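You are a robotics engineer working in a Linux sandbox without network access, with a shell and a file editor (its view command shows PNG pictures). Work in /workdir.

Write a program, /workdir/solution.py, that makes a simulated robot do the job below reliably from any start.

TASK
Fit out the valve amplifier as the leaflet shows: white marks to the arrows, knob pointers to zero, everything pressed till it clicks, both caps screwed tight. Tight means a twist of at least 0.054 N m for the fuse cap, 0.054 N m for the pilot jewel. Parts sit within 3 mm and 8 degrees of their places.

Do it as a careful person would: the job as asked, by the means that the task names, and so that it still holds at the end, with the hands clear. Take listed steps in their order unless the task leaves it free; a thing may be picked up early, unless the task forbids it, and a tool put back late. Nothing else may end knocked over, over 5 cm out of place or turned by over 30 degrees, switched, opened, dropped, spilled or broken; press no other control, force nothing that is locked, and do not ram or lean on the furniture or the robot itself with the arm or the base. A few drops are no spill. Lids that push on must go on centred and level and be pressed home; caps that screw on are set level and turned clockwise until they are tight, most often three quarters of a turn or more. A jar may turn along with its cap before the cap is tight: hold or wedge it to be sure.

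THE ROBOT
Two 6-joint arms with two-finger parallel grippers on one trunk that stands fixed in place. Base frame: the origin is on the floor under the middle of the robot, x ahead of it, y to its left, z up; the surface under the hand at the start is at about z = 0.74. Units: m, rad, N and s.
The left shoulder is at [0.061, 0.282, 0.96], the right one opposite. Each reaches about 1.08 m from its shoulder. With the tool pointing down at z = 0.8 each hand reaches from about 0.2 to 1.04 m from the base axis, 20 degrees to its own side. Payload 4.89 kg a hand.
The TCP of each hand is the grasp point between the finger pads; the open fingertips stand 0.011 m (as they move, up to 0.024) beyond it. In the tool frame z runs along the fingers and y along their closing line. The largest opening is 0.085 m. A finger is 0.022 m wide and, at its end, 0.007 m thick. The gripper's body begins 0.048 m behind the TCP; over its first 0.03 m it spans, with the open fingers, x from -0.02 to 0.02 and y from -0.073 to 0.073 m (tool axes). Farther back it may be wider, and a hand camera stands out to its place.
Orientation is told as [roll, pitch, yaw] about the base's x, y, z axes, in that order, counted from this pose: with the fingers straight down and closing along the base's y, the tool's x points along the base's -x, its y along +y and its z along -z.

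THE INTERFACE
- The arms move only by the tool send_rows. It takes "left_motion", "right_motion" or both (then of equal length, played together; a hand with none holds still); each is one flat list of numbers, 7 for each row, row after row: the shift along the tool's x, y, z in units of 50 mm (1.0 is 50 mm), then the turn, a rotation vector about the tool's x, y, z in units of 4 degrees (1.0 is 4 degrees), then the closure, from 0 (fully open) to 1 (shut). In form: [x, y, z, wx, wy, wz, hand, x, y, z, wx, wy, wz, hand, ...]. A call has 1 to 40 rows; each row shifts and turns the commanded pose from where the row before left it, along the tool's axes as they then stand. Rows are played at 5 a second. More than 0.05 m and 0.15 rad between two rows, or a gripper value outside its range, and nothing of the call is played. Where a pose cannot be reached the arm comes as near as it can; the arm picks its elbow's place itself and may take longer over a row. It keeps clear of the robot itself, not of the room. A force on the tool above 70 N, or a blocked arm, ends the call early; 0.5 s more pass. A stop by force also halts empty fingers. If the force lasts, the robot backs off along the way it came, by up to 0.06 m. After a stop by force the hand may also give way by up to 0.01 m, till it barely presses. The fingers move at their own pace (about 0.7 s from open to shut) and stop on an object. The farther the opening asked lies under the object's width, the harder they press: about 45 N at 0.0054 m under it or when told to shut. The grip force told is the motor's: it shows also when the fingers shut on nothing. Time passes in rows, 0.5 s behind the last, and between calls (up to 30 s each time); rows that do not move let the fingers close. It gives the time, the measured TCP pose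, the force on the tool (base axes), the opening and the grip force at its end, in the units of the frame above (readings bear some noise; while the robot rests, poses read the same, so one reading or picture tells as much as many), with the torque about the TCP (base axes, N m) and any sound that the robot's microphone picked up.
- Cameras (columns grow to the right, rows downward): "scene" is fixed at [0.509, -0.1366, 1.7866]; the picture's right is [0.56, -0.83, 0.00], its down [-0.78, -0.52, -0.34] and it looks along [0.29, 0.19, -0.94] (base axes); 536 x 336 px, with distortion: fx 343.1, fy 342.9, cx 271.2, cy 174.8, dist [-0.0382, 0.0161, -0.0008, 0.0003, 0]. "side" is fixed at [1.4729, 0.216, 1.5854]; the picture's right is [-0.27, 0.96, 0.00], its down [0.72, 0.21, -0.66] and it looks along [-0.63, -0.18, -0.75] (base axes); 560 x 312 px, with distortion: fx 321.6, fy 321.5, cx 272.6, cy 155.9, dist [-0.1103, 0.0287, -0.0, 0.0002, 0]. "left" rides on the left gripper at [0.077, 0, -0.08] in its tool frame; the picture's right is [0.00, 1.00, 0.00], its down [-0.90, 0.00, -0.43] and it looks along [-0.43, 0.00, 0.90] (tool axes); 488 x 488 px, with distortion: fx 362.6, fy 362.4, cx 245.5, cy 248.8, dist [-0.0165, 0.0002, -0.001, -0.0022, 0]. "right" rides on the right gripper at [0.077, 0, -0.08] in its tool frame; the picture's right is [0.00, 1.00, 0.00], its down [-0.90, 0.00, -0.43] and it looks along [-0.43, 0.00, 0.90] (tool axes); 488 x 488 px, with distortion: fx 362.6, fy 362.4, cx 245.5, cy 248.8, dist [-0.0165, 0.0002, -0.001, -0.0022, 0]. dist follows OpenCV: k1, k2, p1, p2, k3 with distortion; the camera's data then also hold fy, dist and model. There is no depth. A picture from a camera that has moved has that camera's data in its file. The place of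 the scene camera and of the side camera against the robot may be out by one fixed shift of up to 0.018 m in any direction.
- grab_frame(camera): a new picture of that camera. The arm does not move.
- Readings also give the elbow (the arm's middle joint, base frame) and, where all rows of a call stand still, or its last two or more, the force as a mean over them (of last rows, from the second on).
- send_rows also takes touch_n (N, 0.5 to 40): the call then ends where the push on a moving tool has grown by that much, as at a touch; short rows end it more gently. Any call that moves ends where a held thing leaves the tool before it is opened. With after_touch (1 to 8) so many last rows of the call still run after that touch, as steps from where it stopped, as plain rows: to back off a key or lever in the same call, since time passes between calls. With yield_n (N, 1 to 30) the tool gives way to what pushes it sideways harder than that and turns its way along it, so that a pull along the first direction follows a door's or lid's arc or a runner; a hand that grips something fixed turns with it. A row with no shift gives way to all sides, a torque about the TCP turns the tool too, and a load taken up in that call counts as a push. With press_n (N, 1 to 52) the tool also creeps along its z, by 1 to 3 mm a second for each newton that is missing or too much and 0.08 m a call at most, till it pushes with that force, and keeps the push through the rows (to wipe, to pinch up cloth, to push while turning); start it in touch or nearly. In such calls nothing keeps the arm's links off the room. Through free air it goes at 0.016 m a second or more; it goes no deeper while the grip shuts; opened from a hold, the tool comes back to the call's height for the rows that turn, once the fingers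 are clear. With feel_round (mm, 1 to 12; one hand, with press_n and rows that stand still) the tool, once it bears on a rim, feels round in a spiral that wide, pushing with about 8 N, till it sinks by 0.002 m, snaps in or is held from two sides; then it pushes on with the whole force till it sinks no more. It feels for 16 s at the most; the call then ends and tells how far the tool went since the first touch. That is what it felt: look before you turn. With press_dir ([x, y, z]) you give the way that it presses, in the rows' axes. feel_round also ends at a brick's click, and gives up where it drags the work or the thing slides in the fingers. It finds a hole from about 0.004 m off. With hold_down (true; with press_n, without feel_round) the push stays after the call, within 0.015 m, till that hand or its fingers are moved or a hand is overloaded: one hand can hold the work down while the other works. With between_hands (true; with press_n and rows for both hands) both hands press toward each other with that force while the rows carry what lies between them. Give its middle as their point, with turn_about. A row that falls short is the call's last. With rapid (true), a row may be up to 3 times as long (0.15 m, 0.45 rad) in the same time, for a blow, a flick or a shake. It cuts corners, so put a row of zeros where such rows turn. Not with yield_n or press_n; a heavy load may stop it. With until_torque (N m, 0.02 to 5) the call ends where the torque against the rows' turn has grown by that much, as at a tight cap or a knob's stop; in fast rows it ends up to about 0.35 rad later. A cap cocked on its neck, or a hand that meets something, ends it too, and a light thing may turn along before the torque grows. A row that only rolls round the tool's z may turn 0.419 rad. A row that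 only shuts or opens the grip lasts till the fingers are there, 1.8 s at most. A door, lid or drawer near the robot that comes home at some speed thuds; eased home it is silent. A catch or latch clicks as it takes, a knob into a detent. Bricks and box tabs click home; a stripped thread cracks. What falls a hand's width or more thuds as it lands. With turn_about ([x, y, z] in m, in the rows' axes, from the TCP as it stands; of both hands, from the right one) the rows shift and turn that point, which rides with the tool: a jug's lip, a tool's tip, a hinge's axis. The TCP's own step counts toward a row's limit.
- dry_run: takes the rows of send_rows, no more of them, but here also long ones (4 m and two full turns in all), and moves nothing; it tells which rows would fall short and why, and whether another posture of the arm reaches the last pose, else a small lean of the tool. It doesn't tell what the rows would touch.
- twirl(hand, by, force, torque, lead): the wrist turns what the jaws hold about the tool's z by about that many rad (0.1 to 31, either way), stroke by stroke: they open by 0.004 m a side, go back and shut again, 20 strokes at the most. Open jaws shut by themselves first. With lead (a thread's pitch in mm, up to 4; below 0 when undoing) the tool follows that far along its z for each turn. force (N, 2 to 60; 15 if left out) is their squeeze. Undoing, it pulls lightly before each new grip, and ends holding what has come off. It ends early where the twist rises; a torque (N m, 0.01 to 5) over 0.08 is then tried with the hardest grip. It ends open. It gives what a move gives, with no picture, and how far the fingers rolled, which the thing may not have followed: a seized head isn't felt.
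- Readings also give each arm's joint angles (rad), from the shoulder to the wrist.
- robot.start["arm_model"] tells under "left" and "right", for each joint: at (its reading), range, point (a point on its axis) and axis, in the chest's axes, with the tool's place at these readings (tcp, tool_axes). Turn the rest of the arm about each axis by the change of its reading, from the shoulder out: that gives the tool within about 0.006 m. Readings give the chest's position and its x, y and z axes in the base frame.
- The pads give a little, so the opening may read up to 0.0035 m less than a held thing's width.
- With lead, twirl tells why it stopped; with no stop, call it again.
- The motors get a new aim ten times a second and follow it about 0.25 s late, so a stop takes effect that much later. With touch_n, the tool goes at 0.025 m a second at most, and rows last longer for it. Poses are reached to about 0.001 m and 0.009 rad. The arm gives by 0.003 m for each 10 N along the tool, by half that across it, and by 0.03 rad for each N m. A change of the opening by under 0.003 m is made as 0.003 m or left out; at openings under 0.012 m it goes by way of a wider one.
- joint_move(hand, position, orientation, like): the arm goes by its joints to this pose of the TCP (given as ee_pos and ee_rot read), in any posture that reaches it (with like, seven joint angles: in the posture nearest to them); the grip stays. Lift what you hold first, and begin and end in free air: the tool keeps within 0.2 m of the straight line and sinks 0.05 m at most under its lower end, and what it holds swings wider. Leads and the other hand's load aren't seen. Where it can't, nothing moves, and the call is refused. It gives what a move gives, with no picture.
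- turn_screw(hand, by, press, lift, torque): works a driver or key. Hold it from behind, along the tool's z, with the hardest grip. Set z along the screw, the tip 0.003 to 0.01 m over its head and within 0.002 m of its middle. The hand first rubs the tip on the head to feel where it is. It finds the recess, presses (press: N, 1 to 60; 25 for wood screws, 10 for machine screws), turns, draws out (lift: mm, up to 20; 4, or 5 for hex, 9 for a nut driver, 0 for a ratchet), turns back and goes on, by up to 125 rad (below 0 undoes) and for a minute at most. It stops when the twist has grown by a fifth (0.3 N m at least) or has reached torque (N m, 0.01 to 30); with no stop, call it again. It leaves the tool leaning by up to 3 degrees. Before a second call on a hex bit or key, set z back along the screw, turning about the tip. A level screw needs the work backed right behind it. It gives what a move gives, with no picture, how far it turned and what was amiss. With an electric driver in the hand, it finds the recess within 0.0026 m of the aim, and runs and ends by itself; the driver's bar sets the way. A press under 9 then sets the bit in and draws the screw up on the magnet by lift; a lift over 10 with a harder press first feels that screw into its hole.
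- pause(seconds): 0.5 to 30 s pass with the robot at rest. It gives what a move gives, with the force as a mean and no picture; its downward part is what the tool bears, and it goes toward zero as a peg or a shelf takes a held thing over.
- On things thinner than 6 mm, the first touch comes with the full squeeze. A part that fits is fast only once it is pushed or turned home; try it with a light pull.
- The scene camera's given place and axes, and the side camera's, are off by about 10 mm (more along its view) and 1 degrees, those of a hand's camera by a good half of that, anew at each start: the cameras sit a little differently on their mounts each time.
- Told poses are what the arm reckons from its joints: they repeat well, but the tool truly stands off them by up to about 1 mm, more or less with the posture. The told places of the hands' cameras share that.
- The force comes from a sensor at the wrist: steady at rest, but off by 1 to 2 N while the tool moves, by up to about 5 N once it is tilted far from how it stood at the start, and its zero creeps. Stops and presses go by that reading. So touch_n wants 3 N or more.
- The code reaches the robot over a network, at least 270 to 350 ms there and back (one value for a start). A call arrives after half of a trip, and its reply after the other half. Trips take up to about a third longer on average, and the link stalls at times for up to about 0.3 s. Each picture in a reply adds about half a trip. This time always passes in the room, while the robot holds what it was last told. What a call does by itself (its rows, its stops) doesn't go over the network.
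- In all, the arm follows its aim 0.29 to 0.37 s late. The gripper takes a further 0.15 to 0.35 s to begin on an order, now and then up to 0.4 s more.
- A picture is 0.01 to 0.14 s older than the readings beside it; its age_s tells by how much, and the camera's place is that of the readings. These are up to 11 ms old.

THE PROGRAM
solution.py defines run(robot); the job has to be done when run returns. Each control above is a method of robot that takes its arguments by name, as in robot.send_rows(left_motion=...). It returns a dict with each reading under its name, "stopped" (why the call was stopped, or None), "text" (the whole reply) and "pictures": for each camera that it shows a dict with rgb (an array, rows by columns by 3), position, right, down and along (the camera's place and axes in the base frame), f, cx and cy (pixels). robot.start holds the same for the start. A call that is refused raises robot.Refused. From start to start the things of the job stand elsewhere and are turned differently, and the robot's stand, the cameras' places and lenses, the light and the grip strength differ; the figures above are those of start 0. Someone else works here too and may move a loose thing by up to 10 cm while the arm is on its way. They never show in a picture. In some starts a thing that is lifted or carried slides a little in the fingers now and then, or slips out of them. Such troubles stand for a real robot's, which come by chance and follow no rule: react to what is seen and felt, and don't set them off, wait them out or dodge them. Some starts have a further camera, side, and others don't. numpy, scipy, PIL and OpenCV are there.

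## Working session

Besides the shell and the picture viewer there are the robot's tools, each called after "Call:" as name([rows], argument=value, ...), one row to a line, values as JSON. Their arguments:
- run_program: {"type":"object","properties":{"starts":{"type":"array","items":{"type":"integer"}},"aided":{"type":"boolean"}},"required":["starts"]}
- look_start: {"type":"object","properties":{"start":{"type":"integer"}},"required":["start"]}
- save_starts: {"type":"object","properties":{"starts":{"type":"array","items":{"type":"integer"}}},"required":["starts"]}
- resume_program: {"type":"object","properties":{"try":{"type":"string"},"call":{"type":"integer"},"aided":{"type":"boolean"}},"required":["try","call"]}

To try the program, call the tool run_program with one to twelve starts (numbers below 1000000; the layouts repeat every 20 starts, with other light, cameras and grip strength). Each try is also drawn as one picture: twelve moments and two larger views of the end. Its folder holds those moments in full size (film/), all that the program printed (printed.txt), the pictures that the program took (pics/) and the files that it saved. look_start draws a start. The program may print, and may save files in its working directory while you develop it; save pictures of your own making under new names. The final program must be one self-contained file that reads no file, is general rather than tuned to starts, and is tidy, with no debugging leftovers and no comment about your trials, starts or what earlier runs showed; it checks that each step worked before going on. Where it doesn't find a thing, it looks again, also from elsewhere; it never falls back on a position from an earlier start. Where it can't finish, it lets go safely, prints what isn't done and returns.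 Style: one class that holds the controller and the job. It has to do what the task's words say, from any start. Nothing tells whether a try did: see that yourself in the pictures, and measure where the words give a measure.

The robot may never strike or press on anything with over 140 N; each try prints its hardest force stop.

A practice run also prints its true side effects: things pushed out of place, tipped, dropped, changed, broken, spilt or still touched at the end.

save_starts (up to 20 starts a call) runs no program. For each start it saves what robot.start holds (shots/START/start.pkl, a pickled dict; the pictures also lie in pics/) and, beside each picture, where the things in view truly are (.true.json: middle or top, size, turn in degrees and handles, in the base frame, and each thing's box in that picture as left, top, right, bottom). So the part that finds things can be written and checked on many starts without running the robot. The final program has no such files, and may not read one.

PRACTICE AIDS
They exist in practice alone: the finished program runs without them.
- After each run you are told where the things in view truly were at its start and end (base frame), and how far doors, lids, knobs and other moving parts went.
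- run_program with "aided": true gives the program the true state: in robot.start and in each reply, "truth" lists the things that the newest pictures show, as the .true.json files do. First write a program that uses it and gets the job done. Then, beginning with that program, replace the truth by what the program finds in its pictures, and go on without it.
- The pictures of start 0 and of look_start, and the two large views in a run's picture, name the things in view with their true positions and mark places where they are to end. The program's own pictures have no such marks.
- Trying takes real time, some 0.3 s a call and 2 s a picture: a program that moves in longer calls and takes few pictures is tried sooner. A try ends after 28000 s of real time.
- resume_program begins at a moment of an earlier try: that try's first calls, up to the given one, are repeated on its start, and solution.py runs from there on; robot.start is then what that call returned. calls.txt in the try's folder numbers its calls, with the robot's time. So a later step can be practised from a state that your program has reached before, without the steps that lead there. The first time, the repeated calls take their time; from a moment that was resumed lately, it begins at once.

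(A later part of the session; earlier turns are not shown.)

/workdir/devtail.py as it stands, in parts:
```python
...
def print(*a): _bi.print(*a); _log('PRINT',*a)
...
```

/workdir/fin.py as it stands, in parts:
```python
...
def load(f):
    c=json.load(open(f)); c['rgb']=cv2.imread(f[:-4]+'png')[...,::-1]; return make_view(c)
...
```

View /workdir/v/a.png

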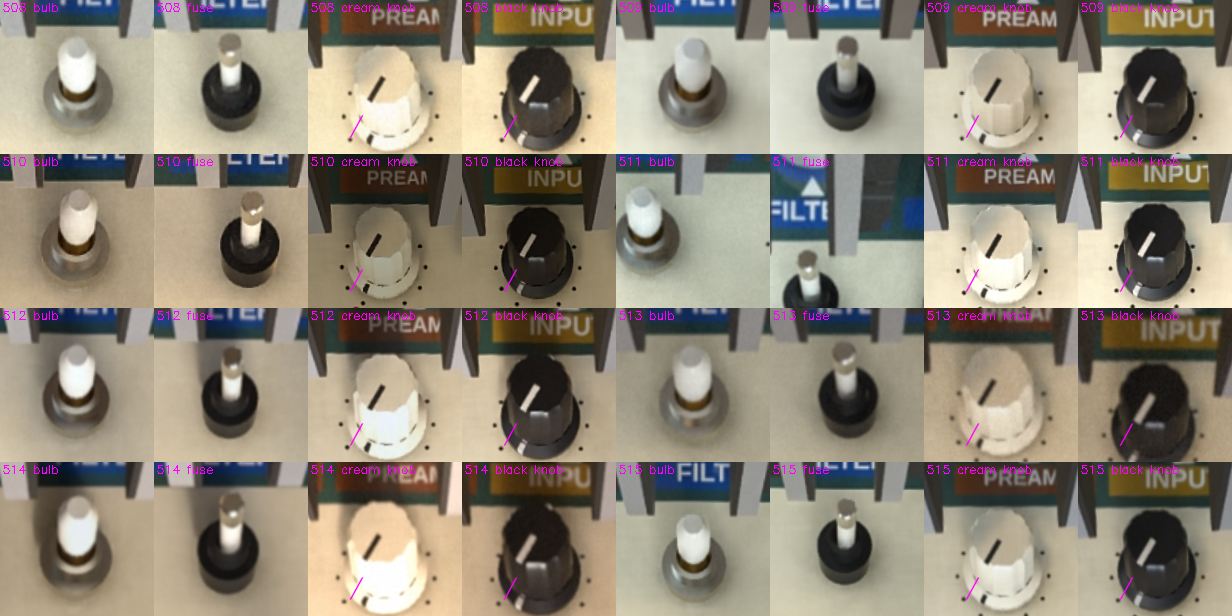

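View /workdir/runs/029_start513/film.png

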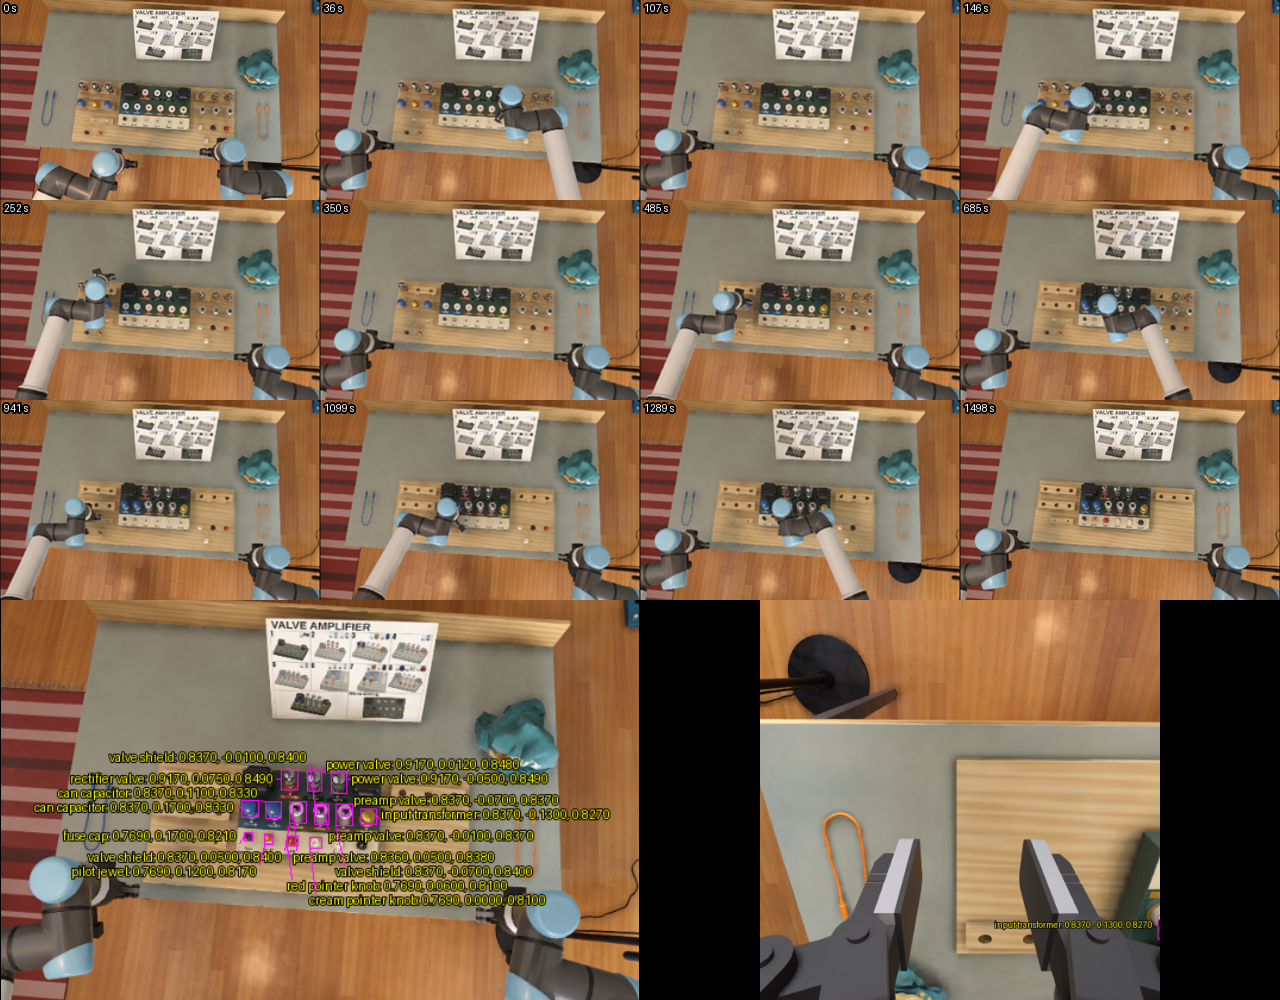

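Call:
run_program(starts=[516,517,518,519,500,501,502,503], aided=false)

```text
start 516: the program ran to its end; ended at 1664 s after 786 calls; force stops 0; side effects: va shield2 on the floor; picture: runs/030_start516/film.png
truly, at the start (base frame, m): mains fuse middle [0.758, 0.335, 0.765], turned -90.0 degrees; rectifier valve middle [0.925, 0.405, 0.802], turned -75.0 degrees; power valve middle [0.925, 0.265, 0.802], turned -75.0 degrees; power valve middle [0.925, 0.335, 0.802], turned -89.0 degrees; can capacitor middle [0.84, 0.265, 0.787], turned -101.0 degrees; can capacitor middle [0.84, 0.405, 0.787], turned -112.0 degrees; input transformer middle [0.84, 0.335, 0.78], turned -96.0 degrees; preamp valve middle [0.925, -0.225, 0.791], turned -95.0 degrees; preamp valve middle [0.925, -0.295, 0.791], turned -113.0 degrees; preamp valve middle [0.925, -0.365, 0.791], turned -113.0 degrees; valve shield middle [0.84, -0.225, 0.791], turned -90.0 degrees; valve shield middle [0.84, -0.295, 0.791], turned -90.0 degrees; valve shield middle [0.84, -0.365, 0.791], turned -90.0 degrees; pilot bulb middle [0.758, 0.265, 0.763], turned -90.0 degrees; fuse cap middle [0.69, 0.37, 0.762], turned -90.0 degrees; pilot jewel middle [0.69, 0.3, 0.764], turned -90.0 degrees
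truly, at the end (base frame, m): mains fuse middle [0.758, 0.335, 0.765], turned -90.0 degrees; rectifier valve middle [0.916, 0.075, 0.848], turned -91.0 degrees; power valve middle [0.916, -0.05, 0.849], turned -90.0 degrees; power valve middle [0.916, 0.012, 0.848], turned -88.0 degrees; can capacitor middle [0.836, 0.11, 0.834], turned -90.0 degrees; can capacitor middle [0.839, 0.17, 0.834], turned -90.0 degrees; input transformer middle [0.837, -0.13, 0.827], turned -89.0 degrees; preamp valve middle [0.837, 0.05, 0.837], turned -91.0 degrees; preamp valve middle [0.836, -0.01, 0.837], turned -89.0 degrees; preamp valve middle [0.836, -0.07, 0.837], turned -91.0 degrees; valve shield middle [0.837, 0.05, 0.84], turned -90.0 degrees; valve shield middle [0.837, -0.01, 0.84], turned -90.0 degrees; valve shield middle [0.336, 0.311, 0.019], turned 172.0 degrees; pilot bulb middle [0.758, 0.265, 0.763], turned -90.0 degrees; fuse cap middle [0.69, 0.37, 0.762], turned -90.0 degrees; pilot jewel middle [0.69, 0.3, 0.764], turned -90.0 degrees
Setback: the mark of the rectifier points the wrong way.
Setback: the shield slipped out of the fingers.
Setback: the shield slipped out of the fingers.
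Stopped: no shield was found. Not fitted: shield, bulb, fuse, jewel, fuse cap, red knob, cream knob, cream knob, black knob

start 517: the program ran to its end; ended at 1309 s after 613 calls; force stops 0; side effects: none; picture: runs/030_start517/film.png
truly, at the start (base frame, m): mains fuse middle [0.758, 0.335, 0.765], turned -90.0 degrees; rectifier valve middle [0.925, 0.405, 0.802], turned -75.0 degrees; power valve middle [0.925, 0.265, 0.802], turned -75.0 degrees; power valve middle [0.925, 0.335, 0.802], turned -89.0 degrees; can capacitor middle [0.84, 0.265, 0.787], turned -101.0 degrees; can capacitor middle [0.84, 0.405, 0.787], turned -112.0 degrees; input transformer middle [0.84, 0.335, 0.78], turned -96.0 degrees; preamp valve middle [0.925, -0.225, 0.791], turned -95.0 degrees; preamp valve middle [0.925, -0.295, 0.791], turned -113.0 degrees; preamp valve middle [0.925, -0.365, 0.791], turned -113.0 degrees; valve shield middle [0.84, -0.225, 0.791], turned -90.0 degrees; valve shield middle [0.84, -0.295, 0.791], turned -90.0 degrees; valve shield middle [0.84, -0.365, 0.791], turned -90.0 degrees; pilot bulb middle [0.758, 0.265, 0.763], turned -90.0 degrees; fuse cap middle [0.69, 0.37, 0.762], turned -90.0 degrees; pilot jewel middle [0.69, 0.3, 0.764], turned -90.0 degrees
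truly, at the end (base frame, m): rectifier valve middle [0.917, 0.075, 0.848], turned -89.0 degrees; power valve middle [0.917, -0.05, 0.848], turned -90.0 degrees; power valve middle [0.917, 0.012, 0.848], turned -90.0 degrees; can capacitor middle [0.837, 0.11, 0.833], turned -91.0 degrees; can capacitor middle [0.837, 0.17, 0.833], turned -91.0 degrees; input transformer middle [0.837, -0.13, 0.827], turned -91.0 degrees; preamp valve middle [0.837, 0.05, 0.837], turned -89.0 degrees; preamp valve middle [0.838, -0.01, 0.837], turned -90.0 degrees; preamp valve middle [0.838, -0.07, 0.837], turned -90.0 degrees; valve shield middle [0.837, 0.05, 0.84], turned -90.0 degrees; valve shield middle [0.837, -0.01, 0.84], turned -91.0 degrees; valve shield middle [0.837, -0.07, 0.84], turned -91.0 degrees; fuse cap middle [0.769, 0.17, 0.821], turned -90.0 degrees; pilot jewel middle [0.769, 0.12, 0.817], turned -90.0 degrees; red pointer knob middle [0.769, 0.06, 0.81], turned -90.0 degrees; cream pointer knob middle [0.769, 0.0, 0.81], turned -90.0 degrees
The amplifier is fitted out.

start 518: the program ran to its end; ended at 1287 s after 614 calls; force stops 0; side effects: none; picture: runs/030_start518/film.png
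truly, at the start (base frame, m): mains fuse middle [0.758, 0.335, 0.765], turned -90.0 degrees; rectifier valve middle [0.925, 0.405, 0.802], turned -75.0 degrees; power valve middle [0.925, 0.265, 0.802], turned -75.0 degrees; power valve middle [0.925, 0.335, 0.802], turned -89.0 degrees; can capacitor middle [0.84, 0.265, 0.787], turned -101.0 degrees; can capacitor middle [0.84, 0.405, 0.787], turned -112.0 degrees; input transformer middle [0.84, 0.335, 0.78], turned -96.0 degrees; preamp valve middle [0.925, -0.225, 0.791], turned -95.0 degrees; preamp valve middle [0.925, -0.295, 0.791], turned -113.0 degrees; preamp valve middle [0.925, -0.365, 0.791], turned -113.0 degrees; valve shield middle [0.84, -0.225, 0.791], turned -90.0 degrees; valve shield middle [0.84, -0.295, 0.791], turned -90.0 degrees; valve shield middle [0.84, -0.365, 0.791], turned -90.0 degrees; pilot bulb middle [0.758, 0.265, 0.763], turned -90.0 degrees; fuse cap middle [0.69, 0.37, 0.762], turned -90.0 degrees; pilot jewel middle [0.69, 0.3, 0.764], turned -90.0 degrees
truly, at the end (base frame, m): rectifier valve middle [0.916, 0.075, 0.849], turned -90.0 degrees; power valve middle [0.917, -0.05, 0.848], turned -90.0 degrees; power valve middle [0.917, 0.012, 0.849], turned -91.0 degrees; can capacitor middle [0.837, 0.11, 0.833], turned -90.0 degrees; can capacitor middle [0.837, 0.17, 0.834], turned -89.0 degrees; input transformer middle [0.837, -0.13, 0.827], turned -89.0 degrees; preamp valve middle [0.837, 0.05, 0.837], turned -89.0 degrees; preamp valve middle [0.836, -0.01, 0.837], turned -88.0 degrees; preamp valve middle [0.838, -0.07, 0.837], turned -87.0 degrees; valve shield middle [0.837, 0.05, 0.84], turned -90.0 degrees; valve shield middle [0.837, -0.01, 0.84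], turned -90.0 degrees; valve shield middle [0.837, -0.07, 0.84], turned -90.0 degrees; fuse cap middle [0.769, 0.17, 0.821], turned -90.0 degrees; pilot jewel middle [0.769, 0.12, 0.817], turned -90.0 degrees; red pointer knob middle [0.769, 0.06, 0.81], turned -90.0 degrees; cream pointer knob middle [0.769, 0.0, 0.81], turned -90.0 degrees
The amplifier is fitted out.

start 519: the program ran to its end; ended at 1313 s after 609 calls; force stops 0; side effects: none; picture: runs/030_start519/film.png
truly, at the start (base frame, m): mains fuse middle [0.758, 0.335, 0.765], turned -90.0 degrees; rectifier valve middle [0.925, 0.405, 0.802], turned -75.0 degrees; power valve middle [0.925, 0.265, 0.802], turned -75.0 degrees; power valve middle [0.925, 0.335, 0.802], turned -89.0 degrees; can capacitor middle [0.84, 0.265, 0.787], turned -101.0 degrees; can capacitor middle [0.84, 0.405, 0.787], turned -112.0 degrees; input transformer middle [0.84, 0.335, 0.78], turned -96.0 degrees; preamp valve middle [0.925, -0.225, 0.791], turned -95.0 degrees; preamp valve middle [0.925, -0.295, 0.791], turned -113.0 degrees; preamp valve middle [0.925, -0.365, 0.791], turned -113.0 degrees; valve shield middle [0.84, -0.225, 0.791], turned -90.0 degrees; valve shield middle [0.84, -0.295, 0.791], turned -90.0 degrees; valve shield middle [0.84, -0.365, 0.791], turned -90.0 degrees; pilot bulb middle [0.758, 0.265, 0.763], turned -90.0 degrees; fuse cap middle [0.69, 0.37, 0.762], turned -90.0 degrees; pilot jewel middle [0.69, 0.3, 0.764], turned -90.0 degrees
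truly, at the end (base frame, m): rectifier valve middle [0.917, 0.075, 0.849], turned -90.0 degrees; power valve middle [0.917, -0.05, 0.848], turned -90.0 degrees; power valve middle [0.916, 0.012, 0.849], turned -88.0 degrees; can capacitor middle [0.837, 0.11, 0.834], turned -90.0 degrees; can capacitor middle [0.837, 0.17, 0.834], turned -89.0 degrees; input transformer middle [0.837, -0.13, 0.827], turned -89.0 degrees; preamp valve middle [0.837, 0.05, 0.837], turned -89.0 degrees; preamp valve middle [0.837, -0.01, 0.837], turned -90.0 degrees; preamp valve middle [0.837, -0.07, 0.837], turned -90.0 degrees; valve shield middle [0.837, 0.05, 0.84], turned -91.0 degrees; valve shield middle [0.837, -0.01, 0.84], turned -90.0 degrees; valve shield middle [0.837, -0.07, 0.84], turned -90.0 degrees; fuse cap middle [0.769, 0.17, 0.821], turned -90.0 degrees; pilot jewel middle [0.769, 0.12, 0.817], turned -90.0 degrees; red pointer knob middle [0.769, 0.06, 0.81], turned -90.0 degrees; cream pointer knob middle [0.769, 0.0, 0.81], turned -90.0 degrees
The amplifier is fitted out.

start 500: the program ran to its end; ended at 1525 s after 726 calls; force stops 0; side effects: none; picture: runs/030_start500/film.png
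truly, at the start (base frame, m): mains fuse middle [0.758, 0.335, 0.765], turned -90.0 degrees; rectifier valve middle [0.925, 0.405, 0.802], turned -75.0 degrees; power valve middle [0.925, 0.265, 0.802], turned -75.0 degrees; power valve middle [0.925, 0.335, 0.802], turned -89.0 degrees; can capacitor middle [0.84, 0.265, 0.787], turned -101.0 degrees; can capacitor middle [0.84, 0.405, 0.787], turned -112.0 degrees; input transformer middle [0.84, 0.335, 0.78], turned -96.0 degrees; preamp valve middle [0.925, -0.225, 0.791], turned -95.0 degrees; preamp valve middle [0.925, -0.295, 0.791], turned -113.0 degrees; preamp valve middle [0.925, -0.365, 0.791], turned -113.0 degrees; valve shield middle [0.84, -0.225, 0.791], turned -90.0 degrees; valve shield middle [0.84, -0.295, 0.791], turned -90.0 degrees; valve shield middle [0.84, -0.365, 0.791], turned -90.0 degrees; pilot bulb middle [0.758, 0.265, 0.763], turned -90.0 degrees; fuse cap middle [0.69, 0.37, 0.762], turned -90.0 degrees; pilot jewel middle [0.69, 0.3, 0.764], turned -90.0 degrees
truly, at the end (base frame, m): rectifier valve middle [0.917, 0.075, 0.848], turned -89.0 degrees; power valve middle [0.916, -0.05, 0.848], turned -90.0 degrees; power valve middle [0.917, 0.012, 0.849], turned -92.0 degrees; can capacitor middle [0.837, 0.11, 0.833], turned -89.0 degrees; can capacitor middle [0.837, 0.17, 0.833], turned -88.0 degrees; input transformer middle [0.837, -0.13, 0.827], turned -90.0 degrees; preamp valve middle [0.837, 0.05, 0.837], turned -89.0 degrees; preamp valve middle [0.837, -0.01, 0.837], turned -90.0 degrees; preamp valve middle [0.838, -0.07, 0.837], turned -89.0 degrees; valve shield middle [0.837, 0.05, 0.84], turned 1.0 degrees; valve shield middle [0.837, -0.01, 0.84],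 turned -90.0 degrees; valve shield middle [0.837, -0.07, 0.84], turned -90.0 degrees; pilot bulb middle [0.769, 0.12, 0.812], turned -90.0 degrees; fuse cap middle [0.769, 0.17, 0.821], turned -90.0 degrees; pilot jewel middle [0.769, 0.12, 0.817], turned -90.0 degrees; red pointer knob middle [0.769, 0.06, 0.81], turned -90.0 degrees
Setback: the shield slipped out of the fingers.
The amplifier is fitted out.

start 501: the program ran to its end; ended at 1306 s after 663 calls; force stops 0; side effects: none; picture: runs/030_start501/film.png
truly, at the start (base frame, m): mains fuse middle [0.758, 0.335, 0.765], turned -90.0 degrees; rectifier valve middle [0.925, 0.405, 0.802], turned -75.0 degrees; power valve middle [0.925, 0.265, 0.802], turned -75.0 degrees; power valve middle [0.925, 0.335, 0.802], turned -89.0 degrees; can capacitor middle [0.84, 0.265, 0.787], turned -101.0 degrees; can capacitor middle [0.84, 0.405, 0.787], turned -112.0 degrees; input transformer middle [0.84, 0.335, 0.78], turned -96.0 degrees; preamp valve middle [0.925, -0.225, 0.791], turned -95.0 degrees; preamp valve middle [0.925, -0.295, 0.791], turned -113.0 degrees; preamp valve middle [0.925, -0.365, 0.791], turned -113.0 degrees; valve shield middle [0.84, -0.225, 0.791], turned -90.0 degrees; valve shield middle [0.84, -0.295, 0.791], turned -90.0 degrees; valve shield middle [0.84, -0.365, 0.791], turned -90.0 degrees; pilot bulb middle [0.758, 0.265, 0.763], turned -90.0 degrees; fuse cap middle [0.69, 0.37, 0.762], turned -90.0 degrees; pilot jewel middle [0.69, 0.3, 0.764], turned -90.0 degrees
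truly, at the end (base frame, m): rectifier valve middle [0.917, 0.075, 0.848], turned -90.0 degrees; power valve middle [0.917, -0.05, 0.848], turned -90.0 degrees; power valve middle [0.917, 0.012, 0.848], turned -90.0 degrees; can capacitor middle [0.837, 0.11, 0.833], turned -91.0 degrees; can capacitor middle [0.837, 0.17, 0.833], turned -88.0 degrees; input transformer middle [0.837, -0.13, 0.827], turned -89.0 degrees; preamp valve middle [0.837, 0.05, 0.837], turned -88.0 degrees; preamp valve middle [0.837, -0.01, 0.837], turned -89.0 degrees; preamp valve middle [0.837, -0.07, 0.837], turned -87.0 degrees; valve shield middle [0.837, 0.05, 0.84], turned -92.0 degrees; valve shield middle [0.837, -0.01, 0.84], turned -90.0 degrees; valve shield middle [0.837, -0.07, 0.84], turned -92.0 degrees; fuse cap middle [0.769, 0.17, 0.821], turned -104.0 degrees; pilot jewel middle [0.769, 0.12, 0.817], turned -90.0 degrees; red pointer knob middle [0.769, 0.06, 0.81], turned -90.0 degrees; cream pointer knob middle [0.769, 0.0, 0.81], turned -91.0 degrees
The amplifier is fitted out.

start 502: the program ran to its end; ended at 1247 s after 610 calls; force stops 0; side effects: none; picture: runs/030_start502/film.png
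truly, at the start (base frame, m): mains fuse middle [0.758, 0.335, 0.765], turned -90.0 degrees; rectifier valve middle [0.925, 0.405, 0.802], turned -75.0 degrees; power valve middle [0.925, 0.265, 0.802], turned -75.0 degrees; power valve middle [0.925, 0.335, 0.802], turned -89.0 degrees; can capacitor middle [0.84, 0.265, 0.787], turned -101.0 degrees; can capacitor middle [0.84, 0.405, 0.787], turned -112.0 degrees; input transformer middle [0.84, 0.335, 0.78], turned -96.0 degrees; preamp valve middle [0.925, -0.225, 0.791], turned -95.0 degrees; preamp valve middle [0.925, -0.295, 0.791], turned -113.0 degrees; preamp valve middle [0.925, -0.365, 0.791], turned -113.0 degrees; valve shield middle [0.84, -0.225, 0.791], turned -90.0 degrees; valve shield middle [0.84, -0.295, 0.791], turned -90.0 degrees; valve shield middle [0.84, -0.365, 0.791], turned -90.0 degrees; pilot bulb middle [0.758, 0.265, 0.763], turned -90.0 degrees; fuse cap middle [0.69, 0.37, 0.762], turned -90.0 degrees; pilot jewel middle [0.69, 0.3, 0.764], turned -90.0 degrees
truly, at the end (base frame, m): rectifier valve middle [0.918, 0.075, 0.849], turned -90.0 degrees; power valve middle [0.918, -0.05, 0.848], turned -90.0 degrees; power valve middle [0.918, 0.012, 0.848], turned -89.0 degrees; can capacitor middle [0.837, 0.11, 0.833], turned -90.0 degrees; can capacitor middle [0.838, 0.17, 0.833], turned -88.0 degrees; input transformer middle [0.837, -0.13, 0.827], turned -88.0 degrees; preamp valve middle [0.837, 0.05, 0.837], turned -89.0 degrees; preamp valve middle [0.837, -0.01, 0.837], turned -89.0 degrees; preamp valve middle [0.837, -0.07, 0.837], turned -89.0 degrees; valve shield middle [0.837, 0.05, 0.84], turned -90.0 degrees; valve shield middle [0.837, -0.01, 0.84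], turned -91.0 degrees; valve shield middle [0.837, -0.07, 0.84], turned -90.0 degrees; fuse cap middle [0.769, 0.17, 0.821], turned -90.0 degrees; pilot jewel middle [0.769, 0.12, 0.817], turned -87.0 degrees; red pointer knob middle [0.769, 0.06, 0.81], turned -91.0 degrees; cream pointer knob middle [0.769, 0.0, 0.81], turned -91.0 degrees
The amplifier is fitted out.

start 503: the program ran to its end; ended at 1252 s after 587 calls; force stops 0; side effects: none; picture: runs/030_start503/film.png
truly, at the start (base frame, m): mains fuse middle [0.758, 0.335, 0.765], turned -90.0 degrees; rectifier valve middle [0.925, 0.405, 0.802], turned -75.0 degrees; power valve middle [0.925, 0.265, 0.802], turned -75.0 degrees; power valve middle [0.925, 0.335, 0.802], turned -89.0 degrees; can capacitor middle [0.84, 0.265, 0.787], turned -101.0 degrees; can capacitor middle [0.84, 0.405, 0.787], turned -112.0 degrees; input transformer middle [0.84, 0.335, 0.78], turned -96.0 degrees; preamp valve middle [0.925, -0.225, 0.791], turned -95.0 degrees; preamp valve middle [0.925, -0.295, 0.791], turned -113.0 degrees; preamp valve middle [0.925, -0.365, 0.791], turned -113.0 degrees; valve shield middle [0.84, -0.225, 0.791], turned -90.0 degrees; valve shield middle [0.84, -0.295, 0.791], turned -90.0 degrees; valve shield middle [0.84, -0.365, 0.791], turned -90.0 degrees; pilot bulb middle [0.758, 0.265, 0.763], turned -90.0 degrees; fuse cap middle [0.69, 0.37, 0.762], turned -90.0 degrees; pilot jewel middle [0.69, 0.3, 0.764], turned -90.0 degrees
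truly, at the end (base frame, m): rectifier valve middle [0.918, 0.075, 0.849], turned -90.0 degrees; power valve middle [0.917, -0.05, 0.849], turned -91.0 degrees; power valve middle [0.917, 0.012, 0.848], turned -90.0 degrees; can capacitor middle [0.837, 0.11, 0.834], turned -92.0 degrees; can capacitor middle [0.837, 0.17, 0.833], turned -90.0 degrees; input transformer middle [0.837, -0.13, 0.827], turned -89.0 degrees; preamp valve middle [0.838, 0.05, 0.837], turned -90.0 degrees; preamp valve middle [0.837, -0.01, 0.837], turned -91.0 degrees; preamp valve middle [0.837, -0.07, 0.837], turned -90.0 degrees; valve shield middle [0.837, 0.05, 0.84], turned -90.0 degrees; valve shield middle [0.837, -0.01, 0.84], turned -91.0 degrees; valve shield middle [0.837, -0.07, 0.84], turned -91.0 degrees; fuse cap middle [0.769, 0.17, 0.821], turned -91.0 degrees; pilot jewel middle [0.769, 0.12, 0.817], turned -90.0 degrees; red pointer knob middle [0.769, 0.06, 0.81], turned -91.0 degrees; cream pointer knob middle [0.769, 0.0, 0.81], turned -91.0 degrees
The amplifier is fitted out.
```

```bash
cd /workdir && grep -n "pause\|twirl" runs/029_start508/calls.txt | head -50 | cut -c1-200; python - <<'E'
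import json,glob
for s in range(20):
    f=glob.glob(f'shots/{s}/pics/*scene*.true.json')
    d=json.load(open(f[0]))
    d=d if isinstance(d,list) else d.get('things',d)
    print(s,[(t.get('name'),t.get('middle') or t.get('top')) for t in d if 'rectifier' in t.get('name','') or 'jewel' in t.get('name','')])
E
```

```text
453:453 853.7 s twirl
455:455 864.9 s twirl
457:457 876.1 s twirl
459:459 887.2 s twirl
461:461 898.6 s twirl
463:463 909.8 s twirl
465:465 921.5 s twirl
467:467 932.8 s twirl
469:469 950.8 s twirl
471:471 956.0 s pause
474:474 961.5 s pause
476:476 965.5 s pause
498:498 1010.0 s twirl
500:500 1021.5 s twirl
503:503 1034.2 s twirl
505:505 1046.0 s twirl
507:507 1057.2 s twirl
509:509 1068.3 s twirl
511:511 1079.5 s twirl
514:514 1092.2 s twirl
516:516 1103.6 s twirl
518:518 1119.7 s twirl
520:520 1122.9 s pause
523:523 1128.4 s pause
525:525 1132.2 s pause
527:527 1136.1 s pause
529:529 1139.9 s pause
0 [('rectifier valve', None), ('pilot jewel', None)]
1 [('rectifier valve', None), ('pilot jewel', None)]
2 [('rectifier valve', None), ('pilot jewel', None)]
3 [('rectifier valve', None), ('pilot jewel', None)]
4 [('rectifier valve', None), ('pilot jewel', None)]
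5 [('rectifier valve', None), ('pilot jewel', None)]
6 [('rectifier valve', None), ('pilot jewel', None)]
7 [('rectifier valve', None), ('pilot jewel', None)]
8 [('rectifier valve', None), ('pilot jewel', None)]
9 [('rectifier valve', None), ('pilot jewel', None)]
10 [('rectifier valve', None), ('pilot jewel', None)]
11 [('rectifier valve', None), ('pilot jewel', None)]
12 [('rectifier valve', None), ('pilot jewel', None)]
13 [('rectifier valve', None), ('pilot jewel', None)]
14 [('rectifier valve', None), ('pilot jewel', None)]
15 [('rectifier valve', None), ('pilot jewel', None)]
16 [('rectifier valve', None), ('pilot jewel', None)]
17 [('rectifier valve', None), ('pilot jewel', None)]
18 [('rectifier valve', None), ('pilot jewel', None)]
19 [('rectifier valve', None), ('pilot jewel', None)]
```

View /workdir/runs/030_start516/film.png

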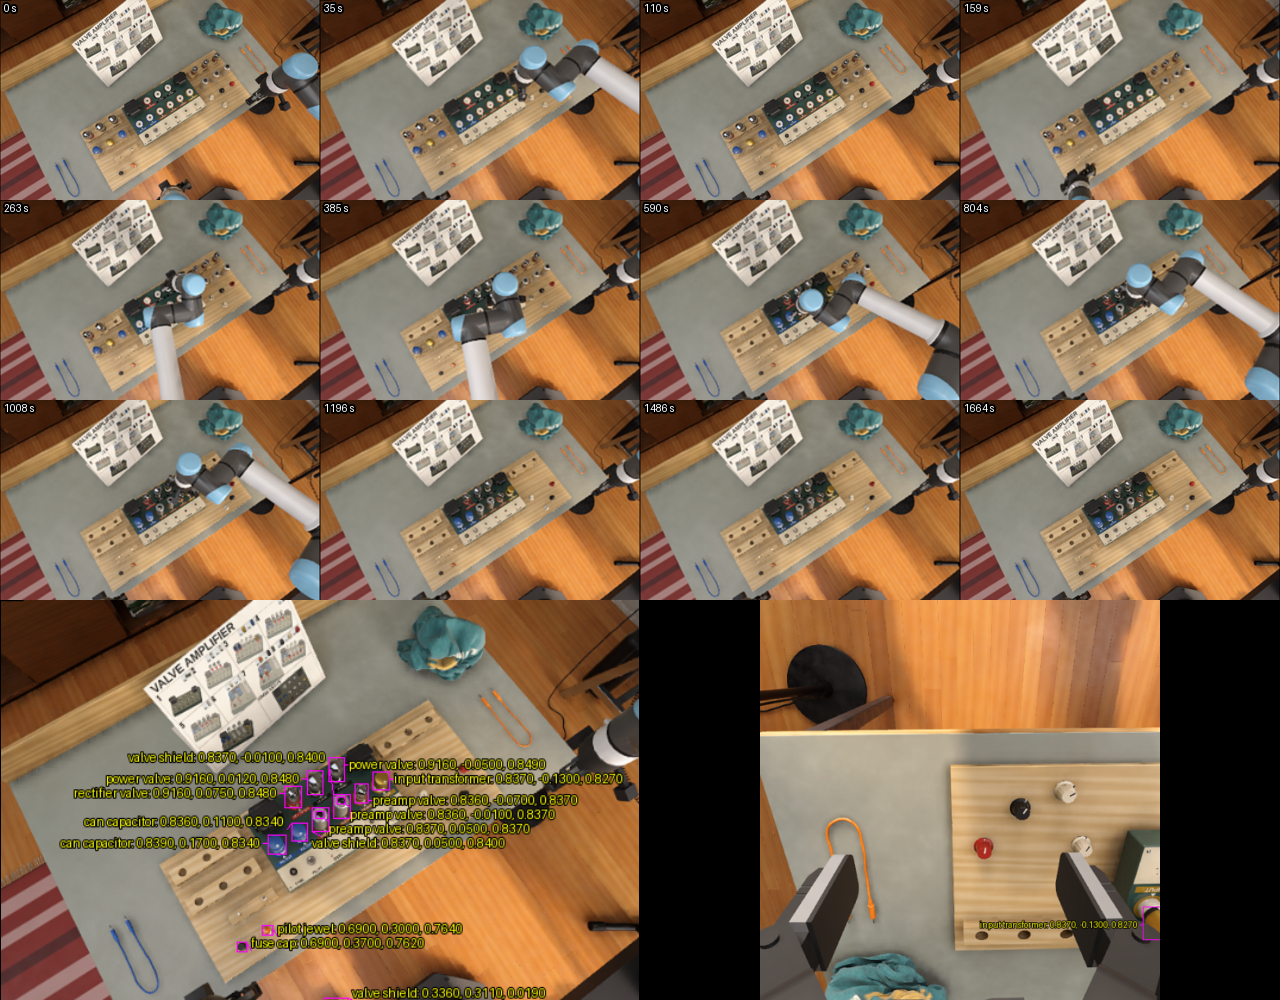

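```bash
cd /workdir; cat runs/030_start516/printed.txt; sed -n 395,560p runs/030_start516/calls.txt | cut -c1-160 | paste - - - - | column -t | cut -c1-200; ls runs/030_start516/pics | grep png | tr '\n' ' '
```

```text
Setback: the mark of the rectifier points the wrong way.
Setback: the shield slipped out of the fingers.
Setback: the shield slipped out of the fingers.
Stopped: no shield was found. Not fitted: shield, bulb, fuse, jewel, fuse cap, red knob, cream knob, cream knob, black knob
000_left.png 000_right.png 000_scene.png 000_side.png 002_scene.png 004_right.png 007_right.png 011_right.png 013_right.png 017_right.png 021_right.png 023_right.png 027_right.png 029_right.png 032_right.png 034_right.png 038_right.png 041_right.png 044_right.png 047_right.png 051_right.png 055_right.png 058_right.png 061_scene.png 063_left.png 066_left.png 068_left.png 071_left.png 073_left.png 076_left.png 078_left.png 080_left.png 083_left.png 085_left.png 088_left.png 091_left.png 094_left.png 097_left.png 099_left.png 102_left.png 104_left.png 106_left.png 109_left.png 111_left.png 113_left.png 116_left.png 119_left.png 121_left.png 129_left.png 133_left.png 140_left.png 149_left.png 156_left.png 159_left.png 168_left.png 176_left.png 181_left.png 185_left.png 193_left.png 203_left.png 209_left.png 212_left.png 214_left.png 216_left.png 218_left.png 221_left.png 226_left.png 229_left.png 234_left.png 242_left.png 248_left.png 251_left.png 259_left.png 268_left.png 274_left.png 277_left.png 283_left.png 291_left.png 297_left.png 300_left.png 306_left.png 314_left.png 321_right.png 325_right.png 332_right.png 341_right.png 346_right.png 349_right.png 355_right.png 357_right.png 366_right.png 371_right.png 374_right.png 383_right.png 392_right.png 398_right.png 401_right.png 408_right.png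 417_right.png 423_right.png 426_right.png 434_right.png 443_right.png 449_right.png 452_right.png 461_right.png 464_right.png 468_right.png 471_right.png 473_right.png 477_right.png 481_right.png 483_right.png 485_right.png 487_right.png 489_right.png 491_right.png 494_right.png 496_right.png 498_right.png 500_right.png 503_right.png 506_right.png 521_right.png 525_right.png 527_right.png 529_right.png 532_right.png 534_right.png 538_right.png 540_right.png 542_right.png 544_right.png 546_right.png 548_right.png 550_right.png 554_right.png 556_right.png 558_right.png 561_right.png 563_right.png 565_right.png 567_right.png 570_right.png 572_right.png 574_right.png 576_right.png 579_right.png 581_right.png 583_right.png 585_right.png 587_right.png 589_right.png 591_right.png 593_right.png 595_right.png 597_right.png 599_right.png 601_right.png 607_left.png 609_left.png 611_left.png 613_left.png 615_left.png 617_left.png 619_left.png 622_left.png 624_left.png 626_left.png 629_left.png 631_left.png 636_right.png 639_right.png 641_right.png 644_right.png 646_right.png 648_right.png 650_right.png 652_right.png 654_right.png 657_right.png 659_right.png 661_right.png 664_right.png 666_right.png 668_right.png 670_right.png 672_right.png 674_right.png 677_right.png 679_right.png 682_right.png 685_right.png 687_right.png 689_right.png 693_right.png 695_right.png 698_right.png 700_right.png 702_right.png 704_right.png 707_right.png 709_right.png 712_right.png 714_right.png 717_right.png 720_right.png 723_right.png 725_right.png 727_right.png 729_right.png 732_right.png 734_right.png 737_right.png 739_right.png 741_right.png 743_right.png 745_right.png 747_right.png 749_right.png 751_right.png 753_right.png 755_right.png 758_right.png 761_right.png 767_left.png 770_left.png 773_left.png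 776_left.png 779_left.png 781_left.png 783_left.png 786_left.png 788_left.png 790_left.png 793_left.png 796_left.png 798_left.png 801_left.png 803_left.png 805_left.png 807_left.png 809_left.png 812_left.png 815_left.png 817_left.png 819_left.png 821_left.png 823_left.png 828_left.png 830_left.png 832_left.png 834_left.png 836_left.png 838_left.png bash: column: command not found
```

```bash
cd /workdir && cat devtail.py; cat dv.py; ls
```

```text
# ======== development wrapper (not part of the final program)
import pickle as _pickle, time as _time, traceback as _tb, builtins as _bi
_LOG=open('log.txt','w')
def _log(*a): _bi.print(*a,file=_LOG); _LOG.flush()
def print(*a): _bi.print(*a); _log('PRINT',*a)
np.set_printoptions(precision=1,suppress=True,linewidth=250)
_REC=[]; _RECF=open('rec.pkl','wb')
class _Proxy:
    def __init__(s,r): s._r=r; s.start=r.start; s.Refused=r.Refused; s.n=0
    def __getattr__(s,name):
        def call(**k):
            assert s.n<(900 if "_ARMED" in globals() and "_NDROPS" not in globals() else 1500),'call cap'
            r=getattr(s._r,name)(**k); s.n+=1; _pickle.dump((name,k,r),_RECF); _REC[:]=_REC[-2:]+[(name,k,r)]
            h=_F.hand
            if name=='grab_frame': _log(f'  {s.n} look {k["camera"]}'); return r
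            opt={a:b for a,b in k.items() if 'motion' not in a and a not in('press_dir','hand')}
            txt=[l.replace('; the commanded pose is now the measured one','')[:110] for l in r['text'].split('\n') if not l.startswith(('left_','right_','chest','clock','left joints','right joints'))]
            if h+'_ee_pos' in r: _log(f"  {s.n} t={r['clock']:.0f} {h[0]} {name[:5]}{len(k.get(h+'_motion',[]))//7} {opt or ''} p={np.array(r[h+'_ee_pos'])*1000} r={np.degrees(r[h+'_ee_rot'])} F={np.array(r[h+'_wrist_force'])} Tz={r[h+'_torque'][2]} w={r[h+'_width']*1000:.1f} {txt or ''}")
            return r
        return call
def _d(p):
    if isinstance(p,Record) and hasattr(p,'kind'): return f"<{p.kind} {p.foot} ax{p.axis*100} m{'-' if p.mark is None else round(float(bearing(p.mark)),1)} s{getattr(p,'score',0):.2f}>"
    return '' if isinstance(p,(list,dict,Record)) else str(p).replace('\n','')
def _true(p):
    T=[r['truth'] for n,k,r in _REC[-3:] if n=='grab_frame' and 'truth' in r]
    if not T: return ''
    lo,hi,_=extent(p.kind); c=p.foot+p.axis*(lo+hi)/2
    t=min(T[-1],key=lambda t:np.linalg.norm(np.array(t['centre'])*1000-c)+99*(p.kind.split()[-1][:4] not in t['name']),default=None)
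    return f"TRUE {t['name'][:9]} d{np.array(t['centre'])*1000-c} mark {wrap(t['yaw']+(240 if 'knob' in p.kind else 270))} tilt {t['tilt']}" if t else ''
_cal=calibrate; _CAL=[0]
def calibrate(*a): _CAL[0]=_cal(*a); return _CAL[0]
def _wrap(name):
    f=getattr(Fitter,name)
    def g(self,*a,**k):
        t=_time.process_time()
        if name not in('inspect','check','travel','locate','plan_fitting'): _log(name.upper(),*map(_d,a))
        r=f(self,*a,**k)
        if name=='inspect': p=self.in_hand(); _log('INSPECT',_d(p),'tool',self.held.foot,_true(p))
        if name=='confirm': _log('CONFIRMED',_d(r),r.foot-a[0].foot,_true(r))
        if name in('check','examine'): _log(name.upper()+'ED',_d(r),_true(r))
        if name=='locate': [_log('   lead',_d(p),_true(p)) for p in r[:3]]
        if name=='follow_amplifier': _log('   chassis',self.chassis,_CAL[0][0],_CAL[0][2])
        if name=='search': _log('   missing',self.missing(),'last',*map(_d,self.loose[-1:]))
        if name.startswith('plan') and r and (name=='plan_moving'): _log('   plan',r.position,attitude(r.axes),'w%.0f'%r.width,_d(r.place),attitude(r.place.tool))
        if name.startswith('plan') and not r: _log('   no plan')
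        if name=='take_stock': [_log('   loose',_d(p)) for p in self.loose]
        if name=='find_amplifier': _log('   ',self.chassis.round(2).tolist(),self.sight[self.hand].mount,self.sight[self.hand].gain)
        if _time.process_time()-t>3 and name!='fit': _log(f'   ({name} cpu {_time.process_time()-t:.0f})')
        return r
    setattr(Fitter,name,g)
for _n in ('fit','take','inspect','check','survey','drag','take_stock','find_amplifier','hover','release','let_go','travel','set_down','confirm','tighten','search','examine','locate','plan_moving','plan_fitting','follow_amplifier'):
    if hasattr(Fitter,_n): _wrap(_n)
def run(robot):
    global _F
    _pickle.dump(robot.start,_RECF); _F=Fitter(_Proxy(robot))
    try: _F.work()
    except Exception: _log(_tb.format_exc()); _bi.print(_tb.format_exc()[-600:])
    finally:
        import resource; _log('cpu',_time.process_time(),'MB',resource.getrusage(0).ru_maxrss//1000); _RECF.close()
from sol import *
import pickle,functools
np.set_printoptions(precision=2,suppress=True,linewidth=200)
M=pickle.load(open('mounts.pkl','rb'))
@functools.lru_cache(2)
def shots(run,s): return pickle.load(open(f'runs/{run}_start{s}/shots.pkl','rb'))
def view(run,s,i):
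    t,h,r=shots(run,s)[i]; v=remounted(make_view(r['pictures'][h],M[s,h][2]),M[s,h][1]); v.tag=t; v.hand=h; v.truth=r.get('truth',[])
    st=r['state']; v.tcp=1000*np.array(st[h+'_ee_pos']); v.tool=Rotation.from_euler('xyz',st[h+'_ee_rot']).as_matrix()@FINGERS_DOWN; v.width=1000*st[h+'_width']
    if 'hide_fingers' in globals(): hide_fingers(v,v.tcp,v.tool,v.width)
    return v
def rgb(im): return np.uint8((np.exp(im)-20).clip(0,255))
def elev(v,foot,h0,h1,half,ppm=6,grid=5):
    foot=np.array(foot,float); d=unit((foot-v.origin)*[1,1,0]); side=np.array([d[1],-d[0],0])
    t=(np.arange(-half*ppm,half*ppm)+0.5)/ppm; zz=h1-(np.arange((h1-h0)*ppm)+0.5)/ppm
    X=foot+t[None,:,None]*side+zz[:,None,None]*UP; im=rgb(sample(v.image,project(v,X))).copy()
    for z in range(int(np.ceil(h0/grid))*grid,h1+1,grid):
        y=int((h1-z)*ppm)
        if z%10==0: cv2.putText(im,str(z),(0,y+4),0,0.4,(255,0,255),1)
        for k in range(-(half//grid)*grid,half+1,grid): cv2.circle(im,(int((k+half)*ppm),y),1,(255,0,255) if k else (0,255,0),-1)
    return im
def row(ims):
    H=max(i.shape[0] for i in ims); return np.hstack([np.pad(i,((0,H-i.shape[0]),(0,0),(0,0))) for i in ims])
def col(ims):
    W=max(i.shape[1] for i in ims); return np.vstack([np.pad(i,((0,0),(0,W-i.shape[1]),(0,0))) for i in ims])
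def grid(ims,n): return col([row(ims[i:i+n]) for i in range(0,len(ims),n)])
def show(im,n='a'): cv2.imwrite(f'v/{n}.png',im[...,::-1])
def crop(v,pts,size=240,marks=(),pad=8):
    uv=project(v,np.array(pts,float)).reshape(-1,2); c=(uv.min(0)+uv.max(0))/2; half=(uv.max(0)-uv.min(0)).max()/2+pad
    k=size/2/half; t=-(np.arange(size)+0.5-size/2)/k
    px=np.stack(np.broadcast_arrays(c[0]+t[None],c[1]+t[:,None]),-1)
    im=rgb(cv2.remap(v.image,np.float32(px),None,cv2.INTER_CUBIC)).copy()
    im[sample(v.free,px)<0.5]//=np.uint8([1,2,2])
    for m,colr in marks:
        for p in np.reshape(m,(-1,2)):
            q=size/2-0.5-(p-c)*k; cv2.circle(im,tuple(np.int32(q*8)),8,colr,-1,cv2.LINE_AA,3)
    return im
TRUE=[('power valve',925,265,764.5),('power valve',925,335,764.5),('rectifier',925,405,764.5),('input transformer',840,335,764.5),('can',840,265,764.5),('can',840,405,764.5),
('preamp valve',925,-225,764.5),('preamp valve',925,-295,764.5),('preamp valve',925,-365,764.5),('shield',840,-225,748.5),('shield',840,-295,748.5),('shield',840,-365,748.5),
('bulb',758,265,748.5),('fuse',758,335,748.5),('jewel',690,300,748.5),('fuse cap',690,370,748.5),('red knob',760,-365,748.5),('cream knob',760,-225,748.5),('cream knob',690,-260,748.5),('black knob',760,-295,748.5)]
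ba.pkl
ba0.py
ba1.py
base.py
big.py
build.sh
cal0.py
chk.py
devtail.py
dv.py
e1.py
e2.py
ed.py
ev.sh
ex.py
fake.py
fake2.py
fall
ff.py
fin.py
final_v1.py
ft.py
geo.py
held.pkl
inhand_knob.pkl
inject.py
inject3.py
kin.py
lg.py
lg.sh
log.txt
mm.py
mont.py
mounts.pkl
mv.py
normal.py
o1.txt
o2.txt
pics
prof.pkl
rec.pkl
rel.py
runs
rv.py
shots
sl.sh
sol.py
solution.py
src
src_old1
src_old2
start0
starts_key.py
sv.py
t0.py
t1.py
t10.py
t11.py
t12.py
t13.py
t14.py
t15.py
t16.py
t17.py
t18.py
t19.py
t2.py
t20.py
t21.py
t22.py
t23.py
t24.py
t25.py
t26.py
t27.py
t28.py
t29.py
t3.py
t30.py
t31.py
t32.py
t33.py
t34.py
t35.py
t36.py
t37.py
t38.py
t39.py
t4.py
t40.py
t41.py
t42.py
t43.py
t5.py
t6.py
t7.py
t8.py
t9.py
tr.py
unused.py
v
x1.py
x2.py
x3.py
x3_old.py
x4.py
x5.py
x6.py
x7.py
x8.py
```

```bash
cd /workdir && cat > sq.py <<'E'
import sys,cv2,json,numpy as np,glob
run=sys.argv[1]; ims=[]
for n in sys.argv[2:]:
    f=glob.glob(f'runs/{run}/pics/{int(n):03d}_*.png')[0]; c=json.load(open(f[:-3]+'json'))
    im=cv2.resize(cv2.imread(f)[::-1,::-1],(366,366),interpolation=cv2.INTER_AREA).copy()
    p=np.array(c['position'])*1000+77*(0.9*np.array(c['down'])+0.43*np.array(c['along']))+80*(-0.43*np.array(c['down'])+0.9*np.array(c['along']))
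    cv2.putText(im,f'{n} {p.round()}',(2,360),0,0.45,(255,0,255),1); ims.append(im)
while len(ims)%4: ims.append(0*ims[0])
cv2.imwrite('v/a.png',np.vstack([np.hstack(ims[i:i+4]) for i in range(0,len(ims),4)]))
E
python sq.py 030_start516 449 452 461 464 489 494 500 503 506 521 525 527; sed -n 415,500p runs/030_start516/calls.txt | cut -c1-60 | paste - - - - 
```

```text
415 791.1 s send_rows	416 793.2 s send_rows	417 795.4 s send_rows	418 795.8 s grab_frame
419 799.1 s send_rows	420 800.3 s send_rows	421 800.6 s grab_frame	422 803.4 s send_rows
423 804.5 s send_rows	424 804.8 s grab_frame	425 809.0 s send_rows	426 810.1 s send_rows
427 810.5 s grab_frame	428 813.3 s send_rows	429 813.6 s grab_frame	430 816.8 s send_rows
431 818.0 s send_rows	432 819.1 s send_rows	433 819.5 s grab_frame	434 824.7 s send_rows
435 825.8 s send_rows	436 826.9 s send_rows	437 827.3 s grab_frame	438 830.6 s send_rows
439 831.0 s grab_frame	440 833.8 s send_rows	441 834.1 s grab_frame	442 838.3 s send_rows
443 838.6 s grab_frame	444 841.4 s send_rows	445 841.7 s grab_frame	446 844.5 s send_rows
447 844.8 s grab_frame	448 862.6 s send_rows	449 862.9 s grab_frame	450 866.3 s send_rows
451 866.6 s grab_frame	452 869.4 s send_rows	453 869.7 s grab_frame	454 873.9 s send_rows
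455 874.2 s grab_frame	456 877.0 s send_rows	457 878.1 s send_rows	458 878.5 s grab_frame
459 881.2 s send_rows	460 882.4 s send_rows	461 882.7 s grab_frame	462 903.4 s send_rows
463 907.9 s send_rows	464 909.1 s send_rows	465 911.4 s send_rows	466 913.7 s send_rows
467 915.1 s send_rows	468 916.4 s send_rows	469 920.1 s send_rows	470 921.6 s send_rows
471 923.2 s send_rows	472 926.2 s send_rows	473 927.4 s send_rows	474 929.1 s send_rows
475 929.4 s grab_frame	476 932.8 s send_rows	477 934.0 s send_rows	478 935.1 s send_rows
479 935.4 s grab_frame	480 938.2 s send_rows	481 938.5 s grab_frame	482 942.7 s send_rows
483 943.2 s grab_frame	484 946.0 s send_rows	485 947.1 s send_rows	486 947.5 s grab_frame
487 950.7 s send_rows	488 951.0 s grab_frame	489 956.2 s send_rows	490 957.3 s send_rows
491 957.6 s grab_frame	492 961.0 s send_rows	493 961.4 s grab_frame	494 964.1 s send_rows
495 964.5 s grab_frame	496 968.6 s send_rows	497 969.0 s grab_frame	498 971.7 s send_rows
499 972.1 s grab_frame	500 975.0 s send_rows		
```

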